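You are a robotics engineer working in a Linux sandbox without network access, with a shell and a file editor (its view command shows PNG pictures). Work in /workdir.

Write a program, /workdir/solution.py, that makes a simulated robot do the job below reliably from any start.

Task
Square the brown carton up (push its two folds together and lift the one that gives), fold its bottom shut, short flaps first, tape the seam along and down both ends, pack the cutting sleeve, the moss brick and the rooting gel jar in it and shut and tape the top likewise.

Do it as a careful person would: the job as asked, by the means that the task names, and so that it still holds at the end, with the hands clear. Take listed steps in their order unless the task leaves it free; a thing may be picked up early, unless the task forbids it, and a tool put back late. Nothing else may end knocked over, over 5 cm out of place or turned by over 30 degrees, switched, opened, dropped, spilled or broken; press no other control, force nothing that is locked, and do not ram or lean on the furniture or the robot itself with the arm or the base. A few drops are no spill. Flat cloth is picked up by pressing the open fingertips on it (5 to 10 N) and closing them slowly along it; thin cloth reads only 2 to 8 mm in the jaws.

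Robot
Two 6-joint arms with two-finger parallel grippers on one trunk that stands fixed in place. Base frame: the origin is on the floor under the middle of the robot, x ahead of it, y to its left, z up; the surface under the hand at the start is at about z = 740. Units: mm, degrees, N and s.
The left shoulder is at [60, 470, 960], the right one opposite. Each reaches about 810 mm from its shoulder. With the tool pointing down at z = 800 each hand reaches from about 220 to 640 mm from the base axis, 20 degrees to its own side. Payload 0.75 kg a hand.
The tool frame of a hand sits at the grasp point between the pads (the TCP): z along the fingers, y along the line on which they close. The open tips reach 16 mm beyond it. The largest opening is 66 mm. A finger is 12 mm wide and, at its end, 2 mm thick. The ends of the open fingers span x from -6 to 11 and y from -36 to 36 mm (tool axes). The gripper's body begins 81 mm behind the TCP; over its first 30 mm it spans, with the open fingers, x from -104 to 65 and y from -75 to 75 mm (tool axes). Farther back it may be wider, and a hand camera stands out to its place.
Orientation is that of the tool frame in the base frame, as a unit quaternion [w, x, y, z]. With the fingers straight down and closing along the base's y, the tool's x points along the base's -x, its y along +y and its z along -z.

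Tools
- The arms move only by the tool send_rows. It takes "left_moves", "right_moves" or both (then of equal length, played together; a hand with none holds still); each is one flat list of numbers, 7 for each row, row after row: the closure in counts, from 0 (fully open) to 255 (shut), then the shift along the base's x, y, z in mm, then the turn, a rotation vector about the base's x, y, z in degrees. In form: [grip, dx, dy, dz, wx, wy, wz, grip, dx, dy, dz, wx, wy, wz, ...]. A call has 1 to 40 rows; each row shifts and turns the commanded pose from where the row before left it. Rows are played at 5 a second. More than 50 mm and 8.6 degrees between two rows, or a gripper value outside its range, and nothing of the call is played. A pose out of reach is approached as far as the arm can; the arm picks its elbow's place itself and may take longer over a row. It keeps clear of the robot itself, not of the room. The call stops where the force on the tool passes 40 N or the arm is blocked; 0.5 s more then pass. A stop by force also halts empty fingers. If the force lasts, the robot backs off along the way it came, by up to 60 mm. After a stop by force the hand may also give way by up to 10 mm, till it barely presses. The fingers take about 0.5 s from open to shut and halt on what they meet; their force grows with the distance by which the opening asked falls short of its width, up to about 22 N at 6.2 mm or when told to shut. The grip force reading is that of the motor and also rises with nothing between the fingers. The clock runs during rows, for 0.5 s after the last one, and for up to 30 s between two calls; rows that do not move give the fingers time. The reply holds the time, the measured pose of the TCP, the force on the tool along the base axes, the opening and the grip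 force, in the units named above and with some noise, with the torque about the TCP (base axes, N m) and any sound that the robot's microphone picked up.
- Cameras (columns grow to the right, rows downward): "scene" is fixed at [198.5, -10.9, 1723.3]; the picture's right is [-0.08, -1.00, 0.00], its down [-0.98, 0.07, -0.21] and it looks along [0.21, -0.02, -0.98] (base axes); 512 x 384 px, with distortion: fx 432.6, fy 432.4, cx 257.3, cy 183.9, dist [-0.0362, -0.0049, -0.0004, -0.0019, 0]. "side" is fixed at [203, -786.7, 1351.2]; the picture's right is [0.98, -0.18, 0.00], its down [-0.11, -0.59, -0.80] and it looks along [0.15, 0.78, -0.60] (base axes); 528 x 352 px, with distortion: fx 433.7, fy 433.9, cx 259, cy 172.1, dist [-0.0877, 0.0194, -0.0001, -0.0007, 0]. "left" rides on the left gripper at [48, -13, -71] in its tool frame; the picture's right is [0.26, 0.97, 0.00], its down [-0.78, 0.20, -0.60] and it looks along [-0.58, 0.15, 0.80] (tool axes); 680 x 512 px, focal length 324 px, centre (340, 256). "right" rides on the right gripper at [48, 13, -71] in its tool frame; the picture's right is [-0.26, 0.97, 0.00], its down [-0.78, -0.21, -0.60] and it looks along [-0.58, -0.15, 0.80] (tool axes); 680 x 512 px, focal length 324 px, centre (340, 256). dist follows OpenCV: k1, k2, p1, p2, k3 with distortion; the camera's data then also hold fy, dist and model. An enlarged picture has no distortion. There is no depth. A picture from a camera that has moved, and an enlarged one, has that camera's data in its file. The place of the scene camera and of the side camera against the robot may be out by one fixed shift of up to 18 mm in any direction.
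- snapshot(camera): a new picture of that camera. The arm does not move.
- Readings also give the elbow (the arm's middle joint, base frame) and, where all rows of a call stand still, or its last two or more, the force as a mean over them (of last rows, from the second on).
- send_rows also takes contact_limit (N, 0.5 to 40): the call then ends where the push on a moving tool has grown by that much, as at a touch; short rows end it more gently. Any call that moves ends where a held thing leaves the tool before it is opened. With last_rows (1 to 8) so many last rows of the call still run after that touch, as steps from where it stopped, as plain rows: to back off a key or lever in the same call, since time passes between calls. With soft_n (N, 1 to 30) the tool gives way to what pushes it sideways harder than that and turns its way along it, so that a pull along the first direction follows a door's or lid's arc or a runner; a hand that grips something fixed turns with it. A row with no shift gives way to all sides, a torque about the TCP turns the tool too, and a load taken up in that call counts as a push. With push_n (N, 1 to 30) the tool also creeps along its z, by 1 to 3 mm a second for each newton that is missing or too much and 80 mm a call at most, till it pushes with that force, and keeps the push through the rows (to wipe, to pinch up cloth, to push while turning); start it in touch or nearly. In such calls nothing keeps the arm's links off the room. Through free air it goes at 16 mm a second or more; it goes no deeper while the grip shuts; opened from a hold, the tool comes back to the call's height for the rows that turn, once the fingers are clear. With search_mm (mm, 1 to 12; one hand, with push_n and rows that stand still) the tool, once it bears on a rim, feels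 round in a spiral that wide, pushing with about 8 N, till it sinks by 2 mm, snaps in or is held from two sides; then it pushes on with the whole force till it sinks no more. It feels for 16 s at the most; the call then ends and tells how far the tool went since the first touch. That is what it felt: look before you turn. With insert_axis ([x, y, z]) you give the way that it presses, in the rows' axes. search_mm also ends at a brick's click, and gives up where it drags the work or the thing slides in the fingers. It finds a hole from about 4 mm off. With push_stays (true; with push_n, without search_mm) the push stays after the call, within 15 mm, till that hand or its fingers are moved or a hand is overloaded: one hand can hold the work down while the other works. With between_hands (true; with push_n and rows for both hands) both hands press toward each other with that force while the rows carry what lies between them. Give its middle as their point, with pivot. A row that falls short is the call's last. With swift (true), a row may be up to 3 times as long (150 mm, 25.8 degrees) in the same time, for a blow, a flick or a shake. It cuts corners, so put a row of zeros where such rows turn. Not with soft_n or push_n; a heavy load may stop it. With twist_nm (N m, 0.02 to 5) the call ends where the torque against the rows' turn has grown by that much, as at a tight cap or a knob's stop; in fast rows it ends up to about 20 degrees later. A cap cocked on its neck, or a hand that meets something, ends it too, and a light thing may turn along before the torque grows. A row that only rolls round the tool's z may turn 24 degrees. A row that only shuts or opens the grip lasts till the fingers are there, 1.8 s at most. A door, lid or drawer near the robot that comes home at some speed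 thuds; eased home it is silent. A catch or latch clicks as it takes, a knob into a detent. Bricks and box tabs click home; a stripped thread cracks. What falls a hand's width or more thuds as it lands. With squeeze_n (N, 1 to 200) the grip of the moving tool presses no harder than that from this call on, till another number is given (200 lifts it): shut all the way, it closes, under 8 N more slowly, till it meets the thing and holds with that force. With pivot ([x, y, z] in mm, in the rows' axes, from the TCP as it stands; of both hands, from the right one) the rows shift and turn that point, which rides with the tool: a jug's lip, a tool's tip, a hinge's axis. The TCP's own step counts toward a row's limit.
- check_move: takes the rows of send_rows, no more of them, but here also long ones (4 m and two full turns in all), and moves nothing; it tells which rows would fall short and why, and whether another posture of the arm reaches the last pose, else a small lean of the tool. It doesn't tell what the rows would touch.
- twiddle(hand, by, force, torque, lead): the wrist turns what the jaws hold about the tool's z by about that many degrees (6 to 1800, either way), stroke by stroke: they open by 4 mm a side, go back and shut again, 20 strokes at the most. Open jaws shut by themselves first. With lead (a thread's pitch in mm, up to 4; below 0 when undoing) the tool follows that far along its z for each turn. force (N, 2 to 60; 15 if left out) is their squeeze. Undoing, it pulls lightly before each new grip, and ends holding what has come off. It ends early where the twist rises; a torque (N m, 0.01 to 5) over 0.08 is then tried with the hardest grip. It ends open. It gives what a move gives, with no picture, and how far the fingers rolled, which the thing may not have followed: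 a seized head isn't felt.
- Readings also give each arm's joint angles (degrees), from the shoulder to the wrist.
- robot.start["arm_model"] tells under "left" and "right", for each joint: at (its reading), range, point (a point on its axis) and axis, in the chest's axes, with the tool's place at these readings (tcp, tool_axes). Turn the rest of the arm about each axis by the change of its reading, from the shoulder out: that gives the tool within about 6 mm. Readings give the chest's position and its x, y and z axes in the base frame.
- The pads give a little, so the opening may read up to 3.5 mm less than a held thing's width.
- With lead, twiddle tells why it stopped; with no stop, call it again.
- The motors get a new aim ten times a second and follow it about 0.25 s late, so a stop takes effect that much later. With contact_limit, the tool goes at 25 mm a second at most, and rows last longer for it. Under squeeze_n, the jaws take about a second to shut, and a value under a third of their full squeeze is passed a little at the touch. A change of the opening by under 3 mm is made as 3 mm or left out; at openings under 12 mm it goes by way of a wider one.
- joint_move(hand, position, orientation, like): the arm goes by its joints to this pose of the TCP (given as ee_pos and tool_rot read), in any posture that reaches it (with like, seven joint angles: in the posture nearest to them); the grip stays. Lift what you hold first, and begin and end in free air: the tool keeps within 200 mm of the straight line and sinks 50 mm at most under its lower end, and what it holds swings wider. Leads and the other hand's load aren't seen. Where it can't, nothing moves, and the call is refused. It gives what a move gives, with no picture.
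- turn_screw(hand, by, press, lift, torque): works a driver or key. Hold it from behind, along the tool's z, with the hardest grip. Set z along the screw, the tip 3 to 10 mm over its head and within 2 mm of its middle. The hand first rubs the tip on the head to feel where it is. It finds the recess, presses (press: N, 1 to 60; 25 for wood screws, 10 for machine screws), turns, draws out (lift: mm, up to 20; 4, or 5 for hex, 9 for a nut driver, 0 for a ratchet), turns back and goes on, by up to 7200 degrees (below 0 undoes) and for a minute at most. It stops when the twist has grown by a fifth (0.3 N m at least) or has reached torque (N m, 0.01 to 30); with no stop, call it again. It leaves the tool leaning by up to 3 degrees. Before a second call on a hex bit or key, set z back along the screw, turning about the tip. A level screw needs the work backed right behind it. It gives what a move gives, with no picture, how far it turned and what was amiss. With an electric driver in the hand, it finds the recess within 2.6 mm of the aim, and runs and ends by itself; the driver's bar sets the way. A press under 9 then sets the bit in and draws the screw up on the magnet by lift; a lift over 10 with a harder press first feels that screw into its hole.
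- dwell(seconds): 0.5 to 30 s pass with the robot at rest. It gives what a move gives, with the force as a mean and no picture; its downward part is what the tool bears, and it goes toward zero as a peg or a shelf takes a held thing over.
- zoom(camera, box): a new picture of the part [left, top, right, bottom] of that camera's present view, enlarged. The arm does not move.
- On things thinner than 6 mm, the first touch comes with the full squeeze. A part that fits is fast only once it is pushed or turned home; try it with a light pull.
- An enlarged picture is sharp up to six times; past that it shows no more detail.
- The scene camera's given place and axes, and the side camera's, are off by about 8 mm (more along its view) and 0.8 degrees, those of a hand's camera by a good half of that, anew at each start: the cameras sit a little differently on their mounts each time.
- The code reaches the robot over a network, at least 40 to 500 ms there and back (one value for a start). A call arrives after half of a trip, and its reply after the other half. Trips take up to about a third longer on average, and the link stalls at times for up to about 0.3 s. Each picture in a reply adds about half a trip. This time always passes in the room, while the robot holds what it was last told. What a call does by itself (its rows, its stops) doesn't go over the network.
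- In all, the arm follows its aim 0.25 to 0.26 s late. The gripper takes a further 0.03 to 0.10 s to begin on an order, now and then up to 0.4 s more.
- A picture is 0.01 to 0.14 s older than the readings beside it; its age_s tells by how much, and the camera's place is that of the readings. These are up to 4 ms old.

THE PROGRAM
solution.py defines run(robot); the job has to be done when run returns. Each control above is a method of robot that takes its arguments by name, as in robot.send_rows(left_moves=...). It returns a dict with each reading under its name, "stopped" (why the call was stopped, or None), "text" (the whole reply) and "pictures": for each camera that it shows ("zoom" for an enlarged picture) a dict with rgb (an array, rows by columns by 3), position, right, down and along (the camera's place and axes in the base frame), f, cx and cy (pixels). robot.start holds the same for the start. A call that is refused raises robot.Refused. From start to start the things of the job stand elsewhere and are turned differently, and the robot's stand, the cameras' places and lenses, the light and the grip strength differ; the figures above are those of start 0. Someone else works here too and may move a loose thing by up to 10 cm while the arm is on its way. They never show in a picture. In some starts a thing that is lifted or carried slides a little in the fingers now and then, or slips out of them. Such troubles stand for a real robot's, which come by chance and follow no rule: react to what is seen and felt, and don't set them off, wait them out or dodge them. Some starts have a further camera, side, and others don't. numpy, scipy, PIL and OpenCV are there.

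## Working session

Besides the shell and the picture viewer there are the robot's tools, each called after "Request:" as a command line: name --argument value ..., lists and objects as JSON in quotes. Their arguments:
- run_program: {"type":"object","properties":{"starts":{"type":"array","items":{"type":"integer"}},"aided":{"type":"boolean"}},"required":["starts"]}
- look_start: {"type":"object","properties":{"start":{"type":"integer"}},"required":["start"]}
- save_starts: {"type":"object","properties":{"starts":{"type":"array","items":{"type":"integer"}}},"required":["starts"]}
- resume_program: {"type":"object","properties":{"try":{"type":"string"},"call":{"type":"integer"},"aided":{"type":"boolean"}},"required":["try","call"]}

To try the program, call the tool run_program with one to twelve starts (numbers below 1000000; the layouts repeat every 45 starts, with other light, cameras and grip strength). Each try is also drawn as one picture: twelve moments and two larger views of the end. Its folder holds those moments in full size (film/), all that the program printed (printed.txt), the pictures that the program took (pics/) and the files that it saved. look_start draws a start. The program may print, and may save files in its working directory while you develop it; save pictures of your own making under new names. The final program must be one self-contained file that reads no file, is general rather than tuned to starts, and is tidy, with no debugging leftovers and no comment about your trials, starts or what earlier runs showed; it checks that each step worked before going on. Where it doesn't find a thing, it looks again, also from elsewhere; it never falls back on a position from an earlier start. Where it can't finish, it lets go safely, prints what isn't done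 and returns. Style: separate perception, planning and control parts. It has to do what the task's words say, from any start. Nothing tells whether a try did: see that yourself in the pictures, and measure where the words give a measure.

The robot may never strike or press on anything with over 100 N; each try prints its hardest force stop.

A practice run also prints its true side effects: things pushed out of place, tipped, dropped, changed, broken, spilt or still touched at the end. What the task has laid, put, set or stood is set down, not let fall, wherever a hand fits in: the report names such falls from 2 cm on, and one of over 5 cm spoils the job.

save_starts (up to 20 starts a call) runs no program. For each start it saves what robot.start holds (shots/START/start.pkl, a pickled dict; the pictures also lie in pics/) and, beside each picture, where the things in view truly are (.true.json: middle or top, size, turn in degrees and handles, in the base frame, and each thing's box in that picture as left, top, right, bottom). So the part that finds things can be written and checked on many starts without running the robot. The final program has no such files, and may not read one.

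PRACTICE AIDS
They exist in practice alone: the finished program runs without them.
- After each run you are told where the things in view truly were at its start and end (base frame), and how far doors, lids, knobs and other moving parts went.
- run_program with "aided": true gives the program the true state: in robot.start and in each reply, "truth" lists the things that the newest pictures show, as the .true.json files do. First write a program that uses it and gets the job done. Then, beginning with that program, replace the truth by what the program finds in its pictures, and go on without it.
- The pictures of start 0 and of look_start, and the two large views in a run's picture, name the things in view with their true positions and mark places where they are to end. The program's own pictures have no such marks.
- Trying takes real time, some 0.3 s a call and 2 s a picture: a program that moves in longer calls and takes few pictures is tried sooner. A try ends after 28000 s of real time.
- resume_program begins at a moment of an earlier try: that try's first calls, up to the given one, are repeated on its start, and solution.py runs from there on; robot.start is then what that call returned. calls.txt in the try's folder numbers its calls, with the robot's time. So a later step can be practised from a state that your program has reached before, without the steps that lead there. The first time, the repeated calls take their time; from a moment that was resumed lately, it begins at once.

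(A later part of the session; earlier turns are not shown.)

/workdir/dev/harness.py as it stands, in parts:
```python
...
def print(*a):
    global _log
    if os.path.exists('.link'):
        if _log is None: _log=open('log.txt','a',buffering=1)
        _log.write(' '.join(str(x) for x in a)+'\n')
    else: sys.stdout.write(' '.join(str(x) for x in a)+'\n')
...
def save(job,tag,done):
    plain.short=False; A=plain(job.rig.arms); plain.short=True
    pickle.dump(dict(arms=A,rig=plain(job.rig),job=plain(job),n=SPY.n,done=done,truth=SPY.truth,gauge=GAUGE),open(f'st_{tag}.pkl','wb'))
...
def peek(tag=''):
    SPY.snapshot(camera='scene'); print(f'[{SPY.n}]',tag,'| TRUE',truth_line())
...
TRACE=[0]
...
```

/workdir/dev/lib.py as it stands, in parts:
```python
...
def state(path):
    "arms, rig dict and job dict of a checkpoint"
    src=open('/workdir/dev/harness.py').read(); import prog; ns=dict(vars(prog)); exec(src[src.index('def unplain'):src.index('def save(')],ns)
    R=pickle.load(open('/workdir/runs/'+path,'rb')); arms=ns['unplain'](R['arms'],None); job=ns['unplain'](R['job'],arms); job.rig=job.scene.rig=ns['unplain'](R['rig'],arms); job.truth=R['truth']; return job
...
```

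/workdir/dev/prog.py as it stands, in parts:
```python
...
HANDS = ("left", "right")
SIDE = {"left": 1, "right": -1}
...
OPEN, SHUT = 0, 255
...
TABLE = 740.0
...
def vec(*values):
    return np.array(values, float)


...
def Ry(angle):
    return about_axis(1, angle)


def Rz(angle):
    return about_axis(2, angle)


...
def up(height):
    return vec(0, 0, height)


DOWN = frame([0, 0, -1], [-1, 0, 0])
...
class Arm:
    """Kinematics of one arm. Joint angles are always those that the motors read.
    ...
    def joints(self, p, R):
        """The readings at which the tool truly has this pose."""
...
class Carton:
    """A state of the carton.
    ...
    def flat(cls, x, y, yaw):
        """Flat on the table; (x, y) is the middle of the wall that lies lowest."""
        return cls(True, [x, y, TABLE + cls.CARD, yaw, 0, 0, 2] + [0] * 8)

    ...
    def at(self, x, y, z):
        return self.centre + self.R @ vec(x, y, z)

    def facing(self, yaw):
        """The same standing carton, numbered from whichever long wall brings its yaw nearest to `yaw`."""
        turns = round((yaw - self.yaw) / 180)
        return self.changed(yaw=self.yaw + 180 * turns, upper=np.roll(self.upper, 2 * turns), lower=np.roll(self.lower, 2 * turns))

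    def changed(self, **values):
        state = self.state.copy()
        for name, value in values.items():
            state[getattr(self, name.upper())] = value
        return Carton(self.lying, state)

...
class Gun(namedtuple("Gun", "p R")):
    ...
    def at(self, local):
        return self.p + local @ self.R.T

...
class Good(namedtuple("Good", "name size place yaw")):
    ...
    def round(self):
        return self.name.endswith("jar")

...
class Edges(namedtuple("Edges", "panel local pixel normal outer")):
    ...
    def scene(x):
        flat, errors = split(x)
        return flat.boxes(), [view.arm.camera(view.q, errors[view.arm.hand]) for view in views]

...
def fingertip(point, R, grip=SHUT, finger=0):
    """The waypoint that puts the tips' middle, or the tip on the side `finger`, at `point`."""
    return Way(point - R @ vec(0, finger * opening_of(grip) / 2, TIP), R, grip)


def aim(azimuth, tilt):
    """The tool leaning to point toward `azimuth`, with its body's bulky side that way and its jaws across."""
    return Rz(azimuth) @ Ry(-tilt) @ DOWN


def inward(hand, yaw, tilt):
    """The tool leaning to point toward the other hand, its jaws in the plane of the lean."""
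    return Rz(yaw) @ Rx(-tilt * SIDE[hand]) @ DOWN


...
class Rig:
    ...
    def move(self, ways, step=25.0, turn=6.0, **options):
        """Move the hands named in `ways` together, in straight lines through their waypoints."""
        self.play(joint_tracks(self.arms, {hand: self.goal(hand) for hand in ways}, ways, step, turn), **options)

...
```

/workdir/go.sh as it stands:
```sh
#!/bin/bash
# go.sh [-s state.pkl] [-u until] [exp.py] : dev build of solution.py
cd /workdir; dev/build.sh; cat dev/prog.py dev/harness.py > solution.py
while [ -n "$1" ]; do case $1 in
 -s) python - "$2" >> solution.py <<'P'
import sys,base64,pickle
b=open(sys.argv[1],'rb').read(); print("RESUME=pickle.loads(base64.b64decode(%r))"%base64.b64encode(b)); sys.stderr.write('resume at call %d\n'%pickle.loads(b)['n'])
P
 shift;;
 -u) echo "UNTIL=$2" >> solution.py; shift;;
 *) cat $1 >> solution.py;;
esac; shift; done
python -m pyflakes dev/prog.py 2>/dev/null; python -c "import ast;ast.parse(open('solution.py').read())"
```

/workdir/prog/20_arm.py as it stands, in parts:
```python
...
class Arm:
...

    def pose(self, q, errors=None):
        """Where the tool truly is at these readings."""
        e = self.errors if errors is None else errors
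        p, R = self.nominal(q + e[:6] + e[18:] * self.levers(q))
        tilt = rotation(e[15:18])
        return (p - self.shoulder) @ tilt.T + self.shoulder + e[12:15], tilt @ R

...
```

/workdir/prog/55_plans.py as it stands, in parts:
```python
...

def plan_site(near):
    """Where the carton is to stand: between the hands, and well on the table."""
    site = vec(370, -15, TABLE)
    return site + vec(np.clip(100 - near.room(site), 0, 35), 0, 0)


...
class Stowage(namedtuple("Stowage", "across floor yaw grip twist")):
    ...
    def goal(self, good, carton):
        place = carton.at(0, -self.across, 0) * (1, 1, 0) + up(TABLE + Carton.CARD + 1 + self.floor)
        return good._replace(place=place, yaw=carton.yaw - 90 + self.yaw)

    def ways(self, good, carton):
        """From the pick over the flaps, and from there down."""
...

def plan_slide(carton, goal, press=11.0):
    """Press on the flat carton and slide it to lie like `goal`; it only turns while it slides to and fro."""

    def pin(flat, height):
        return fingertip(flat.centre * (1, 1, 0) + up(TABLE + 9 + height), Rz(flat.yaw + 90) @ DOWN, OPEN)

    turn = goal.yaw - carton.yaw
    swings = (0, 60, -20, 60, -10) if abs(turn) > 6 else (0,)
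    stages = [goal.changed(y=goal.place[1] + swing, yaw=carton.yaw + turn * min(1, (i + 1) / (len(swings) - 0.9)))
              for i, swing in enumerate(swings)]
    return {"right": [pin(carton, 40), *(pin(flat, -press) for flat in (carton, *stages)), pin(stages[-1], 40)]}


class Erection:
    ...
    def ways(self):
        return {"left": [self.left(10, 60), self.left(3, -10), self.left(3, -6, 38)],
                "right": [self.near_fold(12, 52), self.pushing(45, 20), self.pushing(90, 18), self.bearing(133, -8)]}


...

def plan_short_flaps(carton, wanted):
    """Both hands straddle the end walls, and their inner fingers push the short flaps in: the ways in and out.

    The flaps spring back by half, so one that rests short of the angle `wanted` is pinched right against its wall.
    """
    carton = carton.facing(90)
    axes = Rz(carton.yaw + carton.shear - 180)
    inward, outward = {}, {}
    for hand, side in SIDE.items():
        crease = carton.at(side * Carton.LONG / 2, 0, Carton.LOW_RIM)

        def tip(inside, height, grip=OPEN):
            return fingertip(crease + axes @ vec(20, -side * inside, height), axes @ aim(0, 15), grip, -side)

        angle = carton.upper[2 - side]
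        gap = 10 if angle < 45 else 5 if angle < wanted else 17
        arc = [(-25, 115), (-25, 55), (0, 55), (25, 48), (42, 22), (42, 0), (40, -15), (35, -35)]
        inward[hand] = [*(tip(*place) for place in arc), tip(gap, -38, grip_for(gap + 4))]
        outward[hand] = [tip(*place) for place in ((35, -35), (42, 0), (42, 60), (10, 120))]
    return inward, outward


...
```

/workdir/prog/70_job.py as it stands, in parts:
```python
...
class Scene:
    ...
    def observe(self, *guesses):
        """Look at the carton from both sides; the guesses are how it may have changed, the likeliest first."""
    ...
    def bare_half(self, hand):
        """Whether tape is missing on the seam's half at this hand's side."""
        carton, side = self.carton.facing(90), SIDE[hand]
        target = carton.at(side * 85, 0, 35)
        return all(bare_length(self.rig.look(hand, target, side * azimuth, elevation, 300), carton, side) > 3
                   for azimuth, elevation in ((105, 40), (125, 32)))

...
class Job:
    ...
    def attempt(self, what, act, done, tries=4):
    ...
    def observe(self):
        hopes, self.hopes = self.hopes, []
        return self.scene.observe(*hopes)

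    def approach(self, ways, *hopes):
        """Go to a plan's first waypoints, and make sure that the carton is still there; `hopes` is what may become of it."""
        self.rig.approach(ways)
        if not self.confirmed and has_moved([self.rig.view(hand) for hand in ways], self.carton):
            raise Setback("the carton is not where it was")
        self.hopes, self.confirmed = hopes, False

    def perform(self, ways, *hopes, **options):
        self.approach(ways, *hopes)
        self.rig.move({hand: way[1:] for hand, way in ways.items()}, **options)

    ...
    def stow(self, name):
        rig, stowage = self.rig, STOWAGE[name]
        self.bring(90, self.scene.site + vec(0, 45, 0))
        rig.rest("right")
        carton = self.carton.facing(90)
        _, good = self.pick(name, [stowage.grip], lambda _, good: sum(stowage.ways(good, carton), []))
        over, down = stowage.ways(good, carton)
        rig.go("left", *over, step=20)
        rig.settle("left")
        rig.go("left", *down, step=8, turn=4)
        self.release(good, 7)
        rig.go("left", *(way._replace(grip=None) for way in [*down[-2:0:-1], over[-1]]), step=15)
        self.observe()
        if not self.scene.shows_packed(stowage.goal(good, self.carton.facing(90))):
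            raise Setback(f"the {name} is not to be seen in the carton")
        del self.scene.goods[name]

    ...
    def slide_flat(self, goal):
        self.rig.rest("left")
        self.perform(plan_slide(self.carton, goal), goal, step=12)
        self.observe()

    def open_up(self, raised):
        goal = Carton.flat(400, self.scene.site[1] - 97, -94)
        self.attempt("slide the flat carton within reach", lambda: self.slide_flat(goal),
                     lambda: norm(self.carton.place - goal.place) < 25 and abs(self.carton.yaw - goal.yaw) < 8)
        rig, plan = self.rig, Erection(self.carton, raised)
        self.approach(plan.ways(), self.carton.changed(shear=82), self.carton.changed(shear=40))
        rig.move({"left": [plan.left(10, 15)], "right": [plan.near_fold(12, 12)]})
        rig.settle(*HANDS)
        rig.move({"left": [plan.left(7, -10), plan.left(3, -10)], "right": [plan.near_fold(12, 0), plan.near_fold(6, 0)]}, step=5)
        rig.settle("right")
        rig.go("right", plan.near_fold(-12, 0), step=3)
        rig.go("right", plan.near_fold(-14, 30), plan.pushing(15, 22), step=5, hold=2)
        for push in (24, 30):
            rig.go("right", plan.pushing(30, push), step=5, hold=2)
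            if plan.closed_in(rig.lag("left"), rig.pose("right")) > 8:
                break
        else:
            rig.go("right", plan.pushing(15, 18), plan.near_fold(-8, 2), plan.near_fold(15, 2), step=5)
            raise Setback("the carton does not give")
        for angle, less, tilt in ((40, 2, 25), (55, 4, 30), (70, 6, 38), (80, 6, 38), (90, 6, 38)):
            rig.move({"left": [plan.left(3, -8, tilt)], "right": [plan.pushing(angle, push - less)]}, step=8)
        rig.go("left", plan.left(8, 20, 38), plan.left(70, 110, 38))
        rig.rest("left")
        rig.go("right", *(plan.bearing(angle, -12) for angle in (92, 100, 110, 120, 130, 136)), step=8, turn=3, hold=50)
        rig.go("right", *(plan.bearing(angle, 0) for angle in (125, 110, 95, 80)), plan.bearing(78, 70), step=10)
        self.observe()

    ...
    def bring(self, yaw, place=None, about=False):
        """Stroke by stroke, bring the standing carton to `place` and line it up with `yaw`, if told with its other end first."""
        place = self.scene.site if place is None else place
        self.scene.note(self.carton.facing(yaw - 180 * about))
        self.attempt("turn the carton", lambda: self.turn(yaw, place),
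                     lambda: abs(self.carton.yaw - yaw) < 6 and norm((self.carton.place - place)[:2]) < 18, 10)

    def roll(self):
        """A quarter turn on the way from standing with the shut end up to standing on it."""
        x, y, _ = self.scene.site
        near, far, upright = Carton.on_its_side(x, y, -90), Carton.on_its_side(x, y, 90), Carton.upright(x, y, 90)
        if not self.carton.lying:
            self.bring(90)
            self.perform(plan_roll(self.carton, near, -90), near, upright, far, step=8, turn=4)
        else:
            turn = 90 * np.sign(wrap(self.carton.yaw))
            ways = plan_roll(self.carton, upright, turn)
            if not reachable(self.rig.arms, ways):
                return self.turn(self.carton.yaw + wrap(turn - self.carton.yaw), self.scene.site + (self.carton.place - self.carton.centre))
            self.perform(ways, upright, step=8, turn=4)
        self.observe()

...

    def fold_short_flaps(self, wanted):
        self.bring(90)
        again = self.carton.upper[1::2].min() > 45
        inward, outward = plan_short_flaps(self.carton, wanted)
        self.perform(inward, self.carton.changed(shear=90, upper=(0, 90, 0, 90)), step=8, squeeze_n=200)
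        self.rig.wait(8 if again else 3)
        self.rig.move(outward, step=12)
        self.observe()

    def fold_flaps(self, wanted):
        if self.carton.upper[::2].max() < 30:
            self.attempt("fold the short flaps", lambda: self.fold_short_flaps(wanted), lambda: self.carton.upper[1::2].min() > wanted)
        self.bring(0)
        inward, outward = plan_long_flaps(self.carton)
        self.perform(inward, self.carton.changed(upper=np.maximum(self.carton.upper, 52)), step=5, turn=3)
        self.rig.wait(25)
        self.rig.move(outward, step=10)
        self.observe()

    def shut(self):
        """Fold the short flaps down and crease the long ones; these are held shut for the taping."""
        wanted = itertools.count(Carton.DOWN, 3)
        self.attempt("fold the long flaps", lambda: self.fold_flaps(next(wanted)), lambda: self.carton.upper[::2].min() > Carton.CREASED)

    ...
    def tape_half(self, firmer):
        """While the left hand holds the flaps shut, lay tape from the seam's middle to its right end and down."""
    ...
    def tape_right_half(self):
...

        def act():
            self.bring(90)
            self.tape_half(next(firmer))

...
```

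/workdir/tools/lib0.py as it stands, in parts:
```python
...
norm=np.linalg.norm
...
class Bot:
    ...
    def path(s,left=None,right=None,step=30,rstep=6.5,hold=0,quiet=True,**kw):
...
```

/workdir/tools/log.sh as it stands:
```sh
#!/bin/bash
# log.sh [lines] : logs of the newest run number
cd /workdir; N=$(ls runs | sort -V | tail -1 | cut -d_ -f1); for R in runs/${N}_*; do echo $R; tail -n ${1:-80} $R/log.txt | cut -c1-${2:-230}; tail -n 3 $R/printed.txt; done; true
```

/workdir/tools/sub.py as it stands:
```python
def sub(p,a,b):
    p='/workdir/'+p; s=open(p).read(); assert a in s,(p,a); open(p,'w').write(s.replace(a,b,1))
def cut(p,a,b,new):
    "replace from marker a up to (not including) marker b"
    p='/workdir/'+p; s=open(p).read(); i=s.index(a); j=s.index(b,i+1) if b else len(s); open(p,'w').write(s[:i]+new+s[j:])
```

```bash
cd /workdir && tools/log.sh 50
```

```text
runs/086_start10
[154] r p[ 294 -240  805] lag[-2 22 15] F[3 1 4] w66  | [ 305 -166  742] y-98 t0 s2
[156] r p[ 294 -240  805] lag[0 1 0] F[1 2 4] w66  | [ 305 -166  742] y-98 t0 s2
[158] r p[ 294 -240  805] lag[1 0 0] F[1 1 2] w66  | [ 305 -166  742] y-98 t0 s2
[161] r p[ 294 -240  760] lag[1 0 6] F[-2 -2 28] w66  | [ 305 -166  742] y-98 t0 s2
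[163] r p[ 395 -187  760] lag[ 0 -1  5] F[-11  -8  10] w66  | [ 397 -114  742] y-94 t0 s2
[165] r p[ 395 -187  810] lag[ 2 -2  1] F[-2 -2 -5] w66  | [ 397 -114  742] y-94 t0 s2
[170] EST 1 [ 396.6 -113.   744.3  -93.6    2.1] [ 0.2  0.  -0.3 -0.4] 0.79
[172] r p[ 392 -188  805] lag[ 2 -3  1] F[-6 -6  2] w66  | [ 397 -114  742] y-94 t0 s2
[174] r p[ 392 -188  805] lag[1 1 0] F[4 4 1] w66  | [ 397 -114  742] y-94 t0 s2
[176] r p[ 392 -188  805] lag[0 1 0] F[ 2  3 -1] w66  | [ 397 -114  742] y-94 t0 s2
[178] r p[ 392 -188  805] lag[-1  1  0] F[ 5  5 -2] w66  | [ 397 -114  742] y-94 t0 s2
[181] r p[ 392 -188  758] lag[ 0 -1  8] F[-3 -1 21] w66  | [ 398 -114  742] y-94 t0 s2
[183] r p[ 305 -240  758] lag[7 8 9] F[9 7 6] w66  | [ 324 -156  742] y-96 t0 s2
[185] r p[ 305 -240  808] lag[-4 -1  0] F[-2  0 -5] w66  | [ 322 -157  742] y-96 t0 s2
[190] EST 1 [ 322.8 -156.7  744.7  -95.8    1.9] [-0.1  0.   1.9  0.3] 0.8
[192] r p[ 315 -231  805] lag[-1 -1  0] F[-6 -4  2] w66  | [ 322 -157  742] y-96 t0 s2
[194] r p[ 315 -231  805] lag[1 0 0] F[-3 -4  2] w66  | [ 322 -157  742] y-96 t0 s2
[197] r p[ 315 -231  756] lag[0 2 9] F[-4 -3 32] w66  | [ 322 -157  742] y-96 t0 s2
[199] r p[ 305 -240  756] lag[ 8 10 11] F[8 8 7] w65  | [ 322 -157  742] y-96 t0 s2
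[201] r p[ 305 -240  806] lag[-1  2  0] F[-1 -1 -5] w66  | [ 320 -159  742] y-96 t0 s2
[206] EST 1 [ 321.9 -158.5  744.1  -95.7    2. ] [-0.1  0.  -0.   0.2] 0.7
```

```bash
cd /workdir && PYTHONPATH=tools python - <<'E'
from sub import *
cut('prog/55_plans.py','def plan_slide(','    turn = goal.yaw','''def plan_slide(arm, carton, goal):
    """Press on the flat carton and slide it to lie like `goal`; it only turns while it slides to and fro."""

    def pin(flat, height=None):
        point = flat.centre * (1, 1, 0) + up(TABLE + 9)
        return fingertip(point + up(height or -17 * arm.give(point)), Rz(flat.yaw + 90) @ DOWN, OPEN)

''')
sub('prog/55_plans.py','*(pin(flat, -press) for flat in (carton, *stages))','*map(pin, (carton, *stages))')
sub('prog/70_job.py','plan_slide(self.carton, goal)','plan_slide(self.rig.arms["right"], self.carton, goal)')
sub('prog/70_job.py','abs(self.carton.yaw - goal.yaw) < 8)','abs(self.carton.yaw - goal.yaw) < 8, 7)')
sub('prog/20_arm.py','''    def pose(self, q, errors=None):''','''    def give(self, point):
        """By how many mm the tool at `point` gives to each newton of an upright push."""
        return norm((point - self.shoulder)[:2]) ** 2 / 4e5

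    def pose(self, q, errors=None):''')
sub('prog/55_plans.py','''def plan_short_flaps(''','''def plan_spread(carton):
    """Each hand bends one long flap outward, out of the short flaps' way."""
    carton = carton.facing(90)
    return {hand: [fingertip(carton.at(0, -side * out, Carton.RIM + height), inward(hand, carton.yaw - 90, 35))
                   for out, height in ((45, 110), (45, 55), (96, 52), (50, 55), (45, 110))] for hand, side in SIDE.items()}


def plan_short_flaps(''')
cut('prog/70_job.py','    def fold_short_flaps(','        again = ','''    def fold_short_flaps(self, wanted, lean):
        """Long flaps that lean in by more than `lean` are bent out of the way first."""
        self.bring(90)
        if self.carton.upper[::2].max() > lean:
            self.perform(plan_spread(self.carton), self.carton.changed(upper=self.carton.upper - (6, 0, 6, 0)), step=6)
            self.observe()
''')
sub('prog/70_job.py','''            self.attempt("fold the short flaps", lambda: self.fold_short_flaps(wanted), lambda: self.carton.upper[1::2].min() > wanted)''','''            leans = itertools.count(2, -1.5)
            self.attempt("fold the short flaps", lambda: self.fold_short_flaps(wanted, next(leans)),
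                         lambda: self.carton.upper[1::2].min() > wanted)''')
sub('prog/70_job.py','''        def act():
            self.bring(90)
''','''        def act():
            self.bring(90, self.scene.site + TAPING_OFFSET)
''')
sub('prog/70_job.py','''        self.bring(90)
        self.tape_right_half()
        self.bring(270, about=True)
''','''        self.bring(90, self.scene.site + TAPING_OFFSET)
        self.tape_right_half()
        self.bring(270, self.scene.site + TAPING_OFFSET, about=True)
''')
sub('prog/70_job.py','self.scene.site + vec(0, 45, 0))','self.scene.site + PACKING_OFFSET)')
sub('prog/55_plans.py','''def plan_site(near):''','''PACKING_OFFSET, TAPING_OFFSET = vec(0, 45, 0), vec(0, -25, 0)


def plan_site(near):''')
E
cat > exp/x1.py <<'E'
def experiment(job):
    job.shut(); save(job,'03',4); TRACE[0]=1
    job.bring(90, job.scene.site + TAPING_OFFSET)
    job.tape_half(0); print(job.scene.bare_half("right"))
E
./go.sh -s runs/081_start4/st_c367.pkl exp/x1.py
```

```text
resume at call 367
```

Request:
resume_program --try "081_start4" --call 367 --aided true

```text
start 4: the program ran to its end; ended at 1073 s after 142 calls; force stops 2, the hardest at 44 N; side effects: none; picture: runs/087_start4/film.png
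truly, at the start (base frame, mm): brown carton middle [474.0, -281.0, 742.0], turned -99.0 degrees; cutting sleeve middle [558.0, 2.0, 759.0], turned -90.0 degrees; brown carton inside top [430.0, -274.0, 818.0], turned -99.0 degrees; moss brick middle [450.0, 21.0, 756.0], turned -71.0 degrees; rooting gel jar middle [366.0, -1.0, 760.0], turned -100.0 degrees; brown carton back bottom flap middle [364.0, -416.0, 751.0], turned to 0.0 degrees (shut 90.0, open 0.0); brown carton left bottom flap middle [396.0, -233.0, 748.0], turned to 0.0 degrees (shut 90.0, open 0.0); brown carton back wall middle [452.0, -429.0, 751.0], turned to 178.0 degrees (shut 90.0, open 0.0); brown carton front bottom flap middle [386.0, -267.0, 742.0], turned to 0.0 degrees (shut 90.0, open 0.0); brown carton left wall middle [480.0, -246.0, 748.0], turned to 2.0 degrees (shut 90.0, open 0.0); brown carton back top flap middle [539.0, -442.0, 751.0], turned to 0.0 degrees (shut 90.0, open 0.0); brown carton front top flap middle [562.0, -294.0, 742.0], turned to 0.0 degrees (shut 90.0, open 0.0); brown carton left top flap middle [564.0, -259.0, 748.0], turned to 0.0 degrees (shut 90.0, open 0.0); carton leaflet middle [738.0, -63.0, 873.0], turned -96.0 degrees; red tape gun middle [428.0, -669.0, 769.0], turned -4.0 degrees
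truly, at the end (base frame, mm): brown carton middle [290.0, -39.0, 866.0], turned -90.0 degrees; cutting sleeve middle [557.0, 250.0, 759.0], turned -1.0 degrees; brown carton inside top [366.0, -39.0, 911.0], turned -90.0 degrees; moss brick middle [427.0, 250.0, 756.0], turned 1.0 degrees; rooting gel jar middle [334.0, 249.0, 760.0], turned -41.0 degrees; brown carton right bottom flap middle [367.0, -113.0, 910.0], turned to 94.3 degrees (shut 90.0, open 0.0); brown carton right wall middle [367.0, -151.0, 866.0], turned to 89.2 degrees (shut 90.0, open 0.0); brown carton left bottom flap middle [365.0, 34.0, 909.0], turned to 95.7 degrees (shut 90.0, open 0.0); brown carton front bottom flap middle [328.0, -39.0, 917.0], turned to 90.6 degrees (shut 90.0, open 0.0); brown carton left wall middle [366.0, 72.0, 866.0], turned to 89.2 degrees (shut 90.0, open 0.0); brown carton back bottom flap middle [405.0, -40.0, 917.0], turned to 90.5 degrees (shut 90.0, open 0.0); brown carton right top flap middle [367.0, -151.0, 782.0], turned to 0.0 degrees (shut 90.0, open 0.0); brown carton back wall middle [443.0, -40.0, 866.0], turned to 90.8 degrees (shut 90.0, open 0.0); brown carton front top flap middle [290.0, -39.0, 778.0], turned to 1.2 degrees (shut 90.0, open 0.0); brown carton left top flap middle [366.0, 72.0, 782.0], turned to 0.3 degrees (shut 90.0, open 0.0); brown carton back top flap middle [443.0, -40.0, 778.0], turned to 1.1 degrees (shut 90.0, open 0.0)
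truly, parts that move: brown carton back bottom flap turns from 90 (shut) to 0 (open) degrees: 0 at the start, -2.1 to 90.5 on the way, 90.5 at the end; brown carton left bottom flap turns from 90 (shut) to 0 (open) degrees: 0 at the start, -1.8 to 160.8 on the way, 95.7 at the end; brown carton back wall turns from 90 (shut) to 0 (open) degrees: 178 at the start, 45 to 178 on the way, 90.8 at the end; brown carton front bottom flap turns from 90 (shut) to 0 (open) degrees: 0 at the start, -1.5 to 90.6 on the way, 90.6 at the end; brown carton left wall turns from 90 (shut) to 0 (open) degrees: 2 at the start, 2 to 135 on the way, 89.2 at the end; brown carton back top flap turns from 90 (shut) to 0 (open) degrees: 0 at the start, 0 to 1.2 on the way, 1.1 at the end; brown carton front top flap turns from 90 (shut) to 0 (open) degrees: 0 at the start, -2.6 to 1.8 on the way, 1.2 at the end; brown carton left top flap turns from 90 (shut) to 0 (open) degrees: 0 at the start, 0 to 0.3 on the way, 0.3 at the end
```

```bash
cd /workdir && R=$(ls runs | sort -V | tail -1); grep -v ' [lr] p\[' runs/$R/log.txt | cut -c1-200; grep -A22 'held' runs/$R/log.txt | tail -26 | cut -c1-150
```

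```text
[367] > fold_flaps 87.0
[367] > fold_short_flaps 87.0 2
[380] EST 0 [391.3   8.8 866.1  52.8  95.1] [-5.1 -1.6 -0.7 -0.6] 0.52
[395] EST 0 [393.8  10.3 868.   51.9  92.1] [-2.1 95.8 -2.5 94.8] 0.63
[395] > turn 0
[408] EST 0 [369.7 -14.  869.3   0.8  88.7] [ 0.4 95.6  4.5 93.5] 0.73 ERR [-1.4  0.9  3.3 -0.6  0. ] [-1.6  1.8  1.6 -0.4]
[423] EST 0 [374.3 -14.9 866.6   0.9  87.3] [53.2 95.6 54.  93.5] 0.72
[423] > turn 90
[436] EST 0 [368.6 -44.1 866.9  41.9  92.4] [53.5 95.6 53.6 93.5] 0.74
[436] > turn 90
[449] EST 0 [372.1 -39.1 865.5  90.5  89.2] [53.5 95.6 53.2 93.5] 0.73
[449] > tape_half 0
[450] > fetch_gun
[455] gun [ 355.8 -680.8  769. ] -3.5 0.95 err [1.6 0.8 0. ]
[478] held [ 8.  -1.5 12.5] [ 49.3 -33.5 225.5] 0.82 true [ 9.2  0.1 10.9] [ 47.2 -34.  224.2]
[484] held [ 8.  -1.5 13.5] [ 49.3 -33.5 226.5] 0.92 true [ 8.6 -0.6 11.3] [ 48.2 -34.6 224.4]
[490] held [ 9.5 -1.5 17.2] [ 49.3 -33.5 230.5] 0.88 true [10.7 -0.5 14.1] [ 49.2 -36.9 227. ]
[496] > return_gun
[507] EST 0 [372.2 -40.  867.3  90.5  89.3] [90.6 95.6 91.5 93.5] 0.64
[509] bare 0
False
[478] held [ 8.  -1.5 12.5] [ 49.3 -33.5 225.5] 0.82 true [ 9.2  0.1 10.9] [ 47.2 -34.  224.2]
[479] r p[ 379 -194 1193] lag[-2 -3 -2] F[ -7  -6 -12] w22 
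[480] r p[ 379 -194 1193] lag[1 0 1] F[ -8  -6 -13] w22 
[481] r p[ 379 -194 1193] lag[ 1  3 -2] F[9 6 5] w22 
[482] r p[ 379 -194 1193] lag[-1  0  2] F[10  7  6] w22 
[484] held [ 8.  -1.5 13.5] [ 49.3 -33.5 226.5] 0.92 true [ 8.6 -0.6 11.3] [ 48.2 -34.6 224.4]
[485] r p[ 378  -83 1178] lag[-4 -1  0] F[ -6  -8 -12] w22 
[486] r p[ 378  -83 1178] lag[-1  1  0] F[-10 -10 -15] w22 
[487] r p[ 378  -83 1178] lag[ 2 -1  0] F[-5 -4 -8] w22 
[488] r p[ 378  -83 1178] lag[ 1 -1  1] F[ -9 -11 -15] w22 
[490] held [ 9.5 -1.5 17.2] [ 49.3 -33.5 230.5] 0.88 true [10.7 -0.5 14.1] [ 49.2 -36.9 227. ]
[495] r p[ 383 -495  980] lag[-2  0  2] F[ 0  1 -9] w22 rip,snap
[496] l p[ 372   57 1022] lag[ 0  1 -3] F[ 0  0 -5] w64 
[496] > return_gun
[497] r p[ 383 -520 1005] lag[-1 -1  3] F[ 0  1 -9] w22 
[498] r p[ 375 -345 1204] lag[ 1 -2  2] F[ -7  -2 -13] w22 
[499] r p[ 519 -691 1046] lag[-2  0  0] F[-8  5 -7] w22 
[500] r p[ 356 -681  780] lag[ 0 -1  7] F[-7  5  6] w22 
[501] r p[ 356 -681  780] lag[ 1 -1  6] F[-5  3  2] w66 
[502] r p[ 356 -681  890] lag[-1  1  5] F[-1  2 -5] w66 
[503] l p[ 282   99 1155] lag[-1  1 -4] F[ 2 -2 -4] w64 
[505] r p[ 275 -189 1166] lag[1 0 4] F[ 1 -1 -5] w66 
[507] EST 0 [372.2 -40.  867.3  90.5  89.3] [90.6 95.6 91.5 93.5] 0.64
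[508] r p[ 347 -309 1038] lag[0 0 6] F[1 1 3] w66 
[509] bare 0
False
```

```bash
cd /workdir && PYTHONPATH=tools python - <<'E'
from sub import *
cut('prog/55_plans.py','def plan_spread(','def plan_short_flaps(','''def plan_spread(carton):
    """Each hand straddles a long flap and bends it outward, out of the short flaps' way."""
    carton = carton.facing(90)
    return {hand: [fingertip(carton.at(0, -side * out, Carton.RIM + height), aim(carton.yaw - 90 - 90 * side, 12), OPEN, -1)
                   for out, height in ((58, 110), (58, 55), (96, 52), (60, 55), (60, 110))] for hand, side in SIDE.items()}


''')
E
cat > exp/x1.py <<'E'
def experiment(job):
    peek(); TRACE[0]=2; ways=plan_spread(job.carton); job.approach(ways)
    for i in range(1,5): job.rig.move({h:w[i:i+1] for h,w in ways.items()},step=6); peek()
    TRACE[0]=0; job.observe()
E
./go.sh -s runs/081_start4/st_c367.pkl exp/x1.py
```

```text
resume at call 367
```

Request:
resume_program --try "081_start4" --call 367 --aided true

```text
start 4: the program ran to its end; ended at 716 s after 2 calls; force stops 0; side effects: none; picture: runs/088_start4/film.png
truly, at the start (base frame, mm): brown carton middle [474.0, -281.0, 742.0], turned -99.0 degrees; cutting sleeve middle [558.0, 2.0, 759.0], turned -90.0 degrees; brown carton inside top [430.0, -274.0, 818.0], turned -99.0 degrees; moss brick middle [450.0, 21.0, 756.0], turned -71.0 degrees; rooting gel jar middle [366.0, -1.0, 760.0], turned -100.0 degrees; brown carton back bottom flap middle [364.0, -416.0, 751.0], turned to 0.0 degrees (shut 90.0, open 0.0); brown carton left bottom flap middle [396.0, -233.0, 748.0], turned to 0.0 degrees (shut 90.0, open 0.0); brown carton back wall middle [452.0, -429.0, 751.0], turned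 to 178.0 degrees (shut 90.0, open 0.0); brown carton front bottom flap middle [386.0, -267.0, 742.0], turned to 0.0 degrees (shut 90.0, open 0.0); brown carton left wall middle [480.0, -246.0, 748.0], turned to 2.0 degrees (shut 90.0, open 0.0); brown carton back top flap middle [539.0, -442.0, 751.0], turned to 0.0 degrees (shut 90.0, open 0.0); brown carton front top flap middle [562.0, -294.0, 742.0], turned to 0.0 degrees (shut 90.0, open 0.0); brown carton left top flap middle [564.0, -259.0, 748.0], turned to 0.0 degrees (shut 90.0, open 0.0); carton leaflet middle [738.0, -63.0, 873.0], turned -96.0 degrees; red tape gun middle [428.0, -669.0, 769.0], turned -4.0 degrees
truly, at the end (base frame, mm): brown carton middle [291.0, -15.0, 866.0], turned -90.0 degrees; cutting sleeve middle [557.0, 250.0, 759.0], turned -1.0 degrees; brown carton inside top [368.0, -15.0, 911.0], turned -90.0 degrees; moss brick middle [427.0, 250.0, 756.0], turned 1.0 degrees; rooting gel jar middle [334.0, 249.0, 760.0], turned -41.0 degrees; brown carton left bottom flap middle [367.0, 97.0, 951.0], turned to -1.4 degrees (shut 90.0, open 0.0); brown carton right bottom flap middle [369.0, -127.0, 951.0], turned to 1.2 degrees (shut 90.0, open 0.0); brown carton front bottom flap middle [292.0, -15.0, 955.0], turned to 1.2 degrees (shut 90.0, open 0.0); brown carton back bottom flap middle [440.0, -17.0, 955.0], turned to 8.3 degrees (shut 90.0, open 0.0); brown carton left wall middle [367.0, 96.0, 866.0], turned to 88.9 degrees (shut 90.0, open 0.0); brown carton right wall middle [369.0, -128.0, 866.0], turned to 88.9 degrees (shut 90.0, open 0.0); brown carton back wall middle [445.0, -17.0, 866.0], turned to 91.1 degrees (shut 90.0, open 0.0); brown carton left top flap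 middle [367.0, 96.0, 782.0], turned to 0.3 degrees (shut 90.0, open 0.0); brown carton right top flap middle [369.0, -128.0, 782.0], turned to 0.1 degrees (shut 90.0, open 0.0); brown carton front top flap middle [292.0, -15.0, 778.0], turned to 0.4 degrees (shut 90.0, open 0.0); brown carton back top flap middle [445.0, -17.0, 778.0], turned to 0.8 degrees (shut 90.0, open 0.0)
truly, parts that move: brown carton back bottom flap turns from 90 (shut) to 0 (open) degrees: 0 at the start, 0 to 8.3 on the way, 8.3 at the end; brown carton left bottom flap turns from 90 (shut) to 0 (open) degrees: 0 at the start, -1.4 to 0 on the way, -1.4 at the end; brown carton back wall turns from 90 (shut) to 0 (open) degrees: 178 at the start, 91.1 to 178 on the way, 91.1 at the end; brown carton front bottom flap turns from 90 (shut) to 0 (open) degrees: 0 at the start, 0 to 1.2 on the way, 1.2 at the end; brown carton left wall turns from 90 (shut) to 0 (open) degrees: 2 at the start, 2 to 88.9 on the way, 88.9 at the end; brown carton back top flap turns from 90 (shut) to 0 (open) degrees: 0 at the start, 0 to 0.8 on the way, 0.8 at the end; brown carton front top flap turns from 90 (shut) to 0 (open) degrees: 0 at the start, 0 to 0.4 on the way, 0.4 at the end; brown carton left top flap turns from 90 (shut) to 0 (open) degrees: 0 at the start, 0 to 0.3 on the way, 0.3 at the end
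```

```bash
cd /workdir && tools/log.sh 30 190
```

```text
runs/088_start4
[368]  | TRUE babof=8 batf=1 carton[291, -15, 866] y-90 t90 sleeve[557, 250, 759] y-1 t0 fbof=1 lbof=-1 brick[427, 250, 756] y1 t0 rbof=1 jar[334, 249, 760] y-41 t0
## FAILED
Traceback (most recent call last):
  File "solution.py", line 2393, in run
    if 'experiment' in globals() and R: return experiment(job)
  File "solution.py", line 2407, in experiment
    peek(); TRACE[0]=2; ways=plan_spread(job.carton); job.approach(ways)
  File "solution.py", line 1934, in approach
    self.rig.approach(ways)
  File "solution.py", line 1720, in approach
    raise Unreachable("the arms cannot follow the plan")
<run_path>.Unreachable: the arms cannot follow the plan
[369] error | TRUE babof=8 batf=1 carton[291, -15, 866] y-90 t90 sleeve[557, 250, 759] y-1 t0 fbof=1 lbof=-1 brick[427, 250, 756] y1 t0 rbof=1 jar[334, 249, 760] y-41 t0
```

```bash
cd /workdir && python - <<'E'
import sys; sys.path.insert(0,'dev')
from lib import *
job=state('081_start4/st_c367.pkl'); A=job.rig.arms
for car in (job.carton,job.carton.changed(x=405),job.carton.changed(z=792)):
  for far in HANDS:
    for tilt in (0,15,30):
      o=[]
      for hand,side in SIDE.items():
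        s=1 if hand==far else -1
        ws=[fingertip(car.at(0,-s*out,Carton.RIM+h),aim(car.yaw-90-90*side,tilt),OPEN,-s*side) for out,h in ((58,110),(58,55),(96,52))]
        try: Q=np.array([A[hand].joints(w.p,w.R) for w in ws]); o.append((hand,round(np.minimum(Q-Arm.LOW,Arm.HIGH-Q).min())))
        except Unreachable as e: o.append((hand,None))
      print(car.place[[0,2]],far,tilt,o)
E
```

```text
[374.2 868.4] left 0 [('left', None), ('right', 13)]
[374.2 868.4] left 15 [('left', None), ('right', 36)]
[374.2 868.4] left 30 [('left', None), ('right', 29)]
[374.2 868.4] right 0 [('left', None), ('right', None)]
[374.2 868.4] right 15 [('left', 26), ('right', None)]
[374.2 868.4] right 30 [('left', 29), ('right', None)]
[405.  868.4] left 0 [('left', None), ('right', 4)]
[405.  868.4] left 15 [('left', None), ('right', 31)]
[405.  868.4] left 30 [('left', None), ('right', 31)]
[405.  868.4] right 0 [('left', None), ('right', None)]
[405.  868.4] right 15 [('left', 19), ('right', None)]
[405.  868.4] right 30 [('left', 32), ('right', None)]
[374.2 792. ] left 0 [('left', None), ('right', 31)]
[374.2 792. ] left 15 [('left', None), ('right', 35)]
[374.2 792. ] left 30 [('left', 3), ('right', 16)]
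[374.2 792. ] right 0 [('left', 17), ('right', None)]
[374.2 792. ] right 15 [('left', 37), ('right', None)]
[374.2 792. ] right 30 [('left', 17), ('right', 16)]
```

```bash
cd /workdir && python - <<'E'
import sys; sys.path.insert(0,'dev')
from lib import *
job=state('081_start4/st_c367.pkl'); A=job.rig.arms
for car in (job.carton,job.carton.changed(x=405),job.carton.changed(z=792),job.carton.changed(x=405,z=792)):
  for lean in (20,30,40):
      o=[]
      for tilt in (15,25,35):
        hand,side='left',1; s=1
        ws=[fingertip(car.at(0,-s*out,Carton.RIM+h),Ry(-lean)@aim(car.yaw-90-90*side,tilt),OPEN,-s*side) for out,h in ((58,100),(58,55),(96,52))]
        try: Q=np.array([A[hand].joints(w.p,w.R) for w in ws]); o.append(round(np.minimum(Q-Arm.LOW,Arm.HIGH-Q).min()))
        except Unreachable as e: o.append(None)
      print(car.place[[0,2]],lean,o)
E
```

```text
[374.2 868.4] 20 [None, 13, 26]
[374.2 868.4] 30 [12, 26, 14]
[374.2 868.4] 40 [25, 17, 4]
[405.  868.4] 20 [None, None, 14]
[405.  868.4] 30 [None, 16, 18]
[405.  868.4] 40 [16, 19, 6]
[374.2 792. ] 20 [11, 24, 14]
[374.2 792. ] 30 [24, 15, 2]
[374.2 792. ] 40 [22, 7, None]
[405. 792.] 20 [None, 14, 18]
[405. 792.] 30 [14, 17, 6]
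[405. 792.] 40 [23, 8, None]
```

```bash
cd /workdir && PYTHONPATH=tools python - <<'E'
from sub import *
cut('prog/55_plans.py','''    return {hand: [fingertip(carton.at(0, -side * out, Carton.RIM + height), aim(carton.yaw - 90 - 90''','def plan_short_flaps(','''    axes = {"left": Ry(-30) @ aim(-90, 25), "right": aim(90, 20)}
    return {hand: [fingertip(carton.at(0, -side * out, Carton.RIM + height), Rz(carton.yaw - 90) @ axes[hand], OPEN, -1)
                   for out, height in ((56, 100), (56, 55), (96, 52), (58, 55), (58, 100))] for hand, side in SIDE.items()}


''')
E
./go.sh -s runs/081_start4/st_c367.pkl exp/x1.py
```

```text
resume at call 367
```

Request:
resume_program --try "081_start4" --call 367 --aided true

```text
start 4: the program ran to its end; ended at 742 s after 30 calls; force stops 0; side effects: none; picture: runs/089_start4/film.png
truly, at the start (base frame, mm): brown carton middle [474.0, -281.0, 742.0], turned -99.0 degrees; cutting sleeve middle [558.0, 2.0, 759.0], turned -90.0 degrees; brown carton inside top [430.0, -274.0, 818.0], turned -99.0 degrees; moss brick middle [450.0, 21.0, 756.0], turned -71.0 degrees; rooting gel jar middle [366.0, -1.0, 760.0], turned -100.0 degrees; brown carton back bottom flap middle [364.0, -416.0, 751.0], turned to 0.0 degrees (shut 90.0, open 0.0); brown carton left bottom flap middle [396.0, -233.0, 748.0], turned to 0.0 degrees (shut 90.0, open 0.0); brown carton back wall middle [452.0, -429.0, 751.0], turned to 178.0 degrees (shut 90.0, open 0.0); brown carton front bottom flap middle [386.0, -267.0, 742.0], turned to 0.0 degrees (shut 90.0, open 0.0); brown carton left wall middle [480.0, -246.0, 748.0], turned to 2.0 degrees (shut 90.0, open 0.0); brown carton back top flap middle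 [539.0, -442.0, 751.0], turned to 0.0 degrees (shut 90.0, open 0.0); brown carton front top flap middle [562.0, -294.0, 742.0], turned to 0.0 degrees (shut 90.0, open 0.0); brown carton left top flap middle [564.0, -259.0, 748.0], turned to 0.0 degrees (shut 90.0, open 0.0); carton leaflet middle [738.0, -63.0, 873.0], turned -96.0 degrees; red tape gun middle [428.0, -669.0, 769.0], turned -4.0 degrees
truly, at the end (base frame, mm): brown carton middle [290.0, -17.0, 866.0], turned -92.0 degrees; cutting sleeve middle [557.0, 250.0, 759.0], turned -1.0 degrees; brown carton inside top [367.0, -19.0, 911.0], turned -92.0 degrees; moss brick middle [427.0, 250.0, 756.0], turned 1.0 degrees; rooting gel jar middle [334.0, 249.0, 760.0], turned -41.0 degrees; brown carton left bottom flap middle [372.0, 95.0, 951.0], turned to -1.4 degrees (shut 90.0, open 0.0); brown carton right bottom flap middle [363.0, -129.0, 951.0], turned to 1.2 degrees (shut 90.0, open 0.0); brown carton front bottom flap middle [289.0, -16.0, 955.0], turned to -1.4 degrees (shut 90.0, open 0.0); brown carton back bottom flap middle [445.0, -20.0, 955.0], turned to -2.1 degrees (shut 90.0, open 0.0); brown carton left wall middle [371.0, 94.0, 866.0], turned to 90.9 degrees (shut 90.0, open 0.0); brown carton right wall middle [363.0, -130.0, 866.0], turned to 90.9 degrees (shut 90.0, open 0.0); brown carton back wall middle [444.0, -20.0, 866.0], turned to 89.1 degrees (shut 90.0, open 0.0); brown carton left top flap middle [371.0, 93.0, 782.0], turned to 0.3 degrees (shut 90.0, open 0.0); brown carton right top flap middle [363.0, -130.0, 782.0], turned to 0.1 degrees (shut 90.0, open 0.0); brown carton front top flap middle [291.0, -17.0, 778.0], turned to 0.4 degrees (shut 90.0, open 0.0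); brown carton back top flap middle [444.0, -20.0, 778.0], turned to 0.4 degrees (shut 90.0, open 0.0)
truly, parts that move: brown carton back bottom flap turns from 90 (shut) to 0 (open) degrees: 0 at the start, -15.2 to 8.3 on the way, -2.1 at the end; brown carton left bottom flap turns from 90 (shut) to 0 (open) degrees: 0 at the start, -1.4 to 0 on the way, -1.4 at the end; brown carton back wall turns from 90 (shut) to 0 (open) degrees: 178 at the start, 88.5 to 178 on the way, 89.1 at the end; brown carton front bottom flap turns from 90 (shut) to 0 (open) degrees: 0 at the start, -10.4 to 1.2 on the way, -1.4 at the end; brown carton left wall turns from 90 (shut) to 0 (open) degrees: 2 at the start, 2 to 91.5 on the way, 90.9 at the end; brown carton back top flap turns from 90 (shut) to 0 (open) degrees: 0 at the start, 0 to 0.8 on the way, 0.4 at the end; brown carton front top flap turns from 90 (shut) to 0 (open) degrees: 0 at the start, 0 to 0.4 on the way, 0.4 at the end; brown carton left top flap turns from 90 (shut) to 0 (open) degrees: 0 at the start, 0 to 0.3 on the way, 0.3 at the end
```

```bash
cd /workdir && tools/log.sh 30 190 | cut -c1-150 | grep -v ' [lr] p.*s89$' | tail -14
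```

```text
runs/089_start4
[368]  | TRUE babof=8 batf=1 carton[291, -15, 866] y-90 t90 sleeve[557, 250, 759] y-1 t0 fbof=1 lbof=-1 brick[427, 250, 756] y1 t0 rbof=1 jar[334, 249
[383]  | TRUE babof=8 batf=1 carton[291, -15, 866] y-90 t90 sleeve[557, 250, 759] y-1 t0 fbof=1 lbof=-1 brick[427, 250, 756] y1 t0 rbof=1 jar[334, 249
[385] l p[ 491   -8 1001] lag[-10  -8   3] F[-14  10  -2] w66 r p[244 -22 985] lag[ 8 -3  2] F[12  9  1] w66  | [294 -21 866] y-93 t90 s92
[386]  | TRUE babof=-15 batf=1 carton[289, -20, 866] y-93 t90 sleeve[557, 250, 759] y-1 t0 fbof=-10 lbof=-1 brick[427, 250, 756] y1 t0 rbof=1 jar[334,
[388] l p[ 453   -9 1003] lag[ 2 -2 -1] F[ 10 -11   2] w66 r p[282 -22 988] lag[-2  0  2] F[-6 -8 -3] w66  | [294 -18 866] y-92 t90 s91
[389]  | TRUE babof=-2 carton[290, -17, 866] y-92 t90 sleeve[557, 250, 759] y-1 t0 fbof=-1 lbof=-1 brick[427, 250, 756] y1 t0 rbof=1 jar[334, 249, 760
[391] l p[ 452   -8 1048] lag[ 0 -1 -2] F[-1 -1 -5] w66 r p[ 282  -22 1033] lag[-1 -1  2] F[-1  0 -5] w66  | [294 -18 866] y-92 t90 s91
[392]  | TRUE babof=-2 carton[290, -17, 866] y-92 t90 sleeve[557, 250, 759] y-1 t0 fbof=-1 lbof=-1 brick[427, 250, 756] y1 t0 rbof=1 jar[334, 249, 760
[397] EST 0 [373.7 -18.6 868.1  87.9  91.1] [-2.9 -1.7 -1.3  1.1] 0.74
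```

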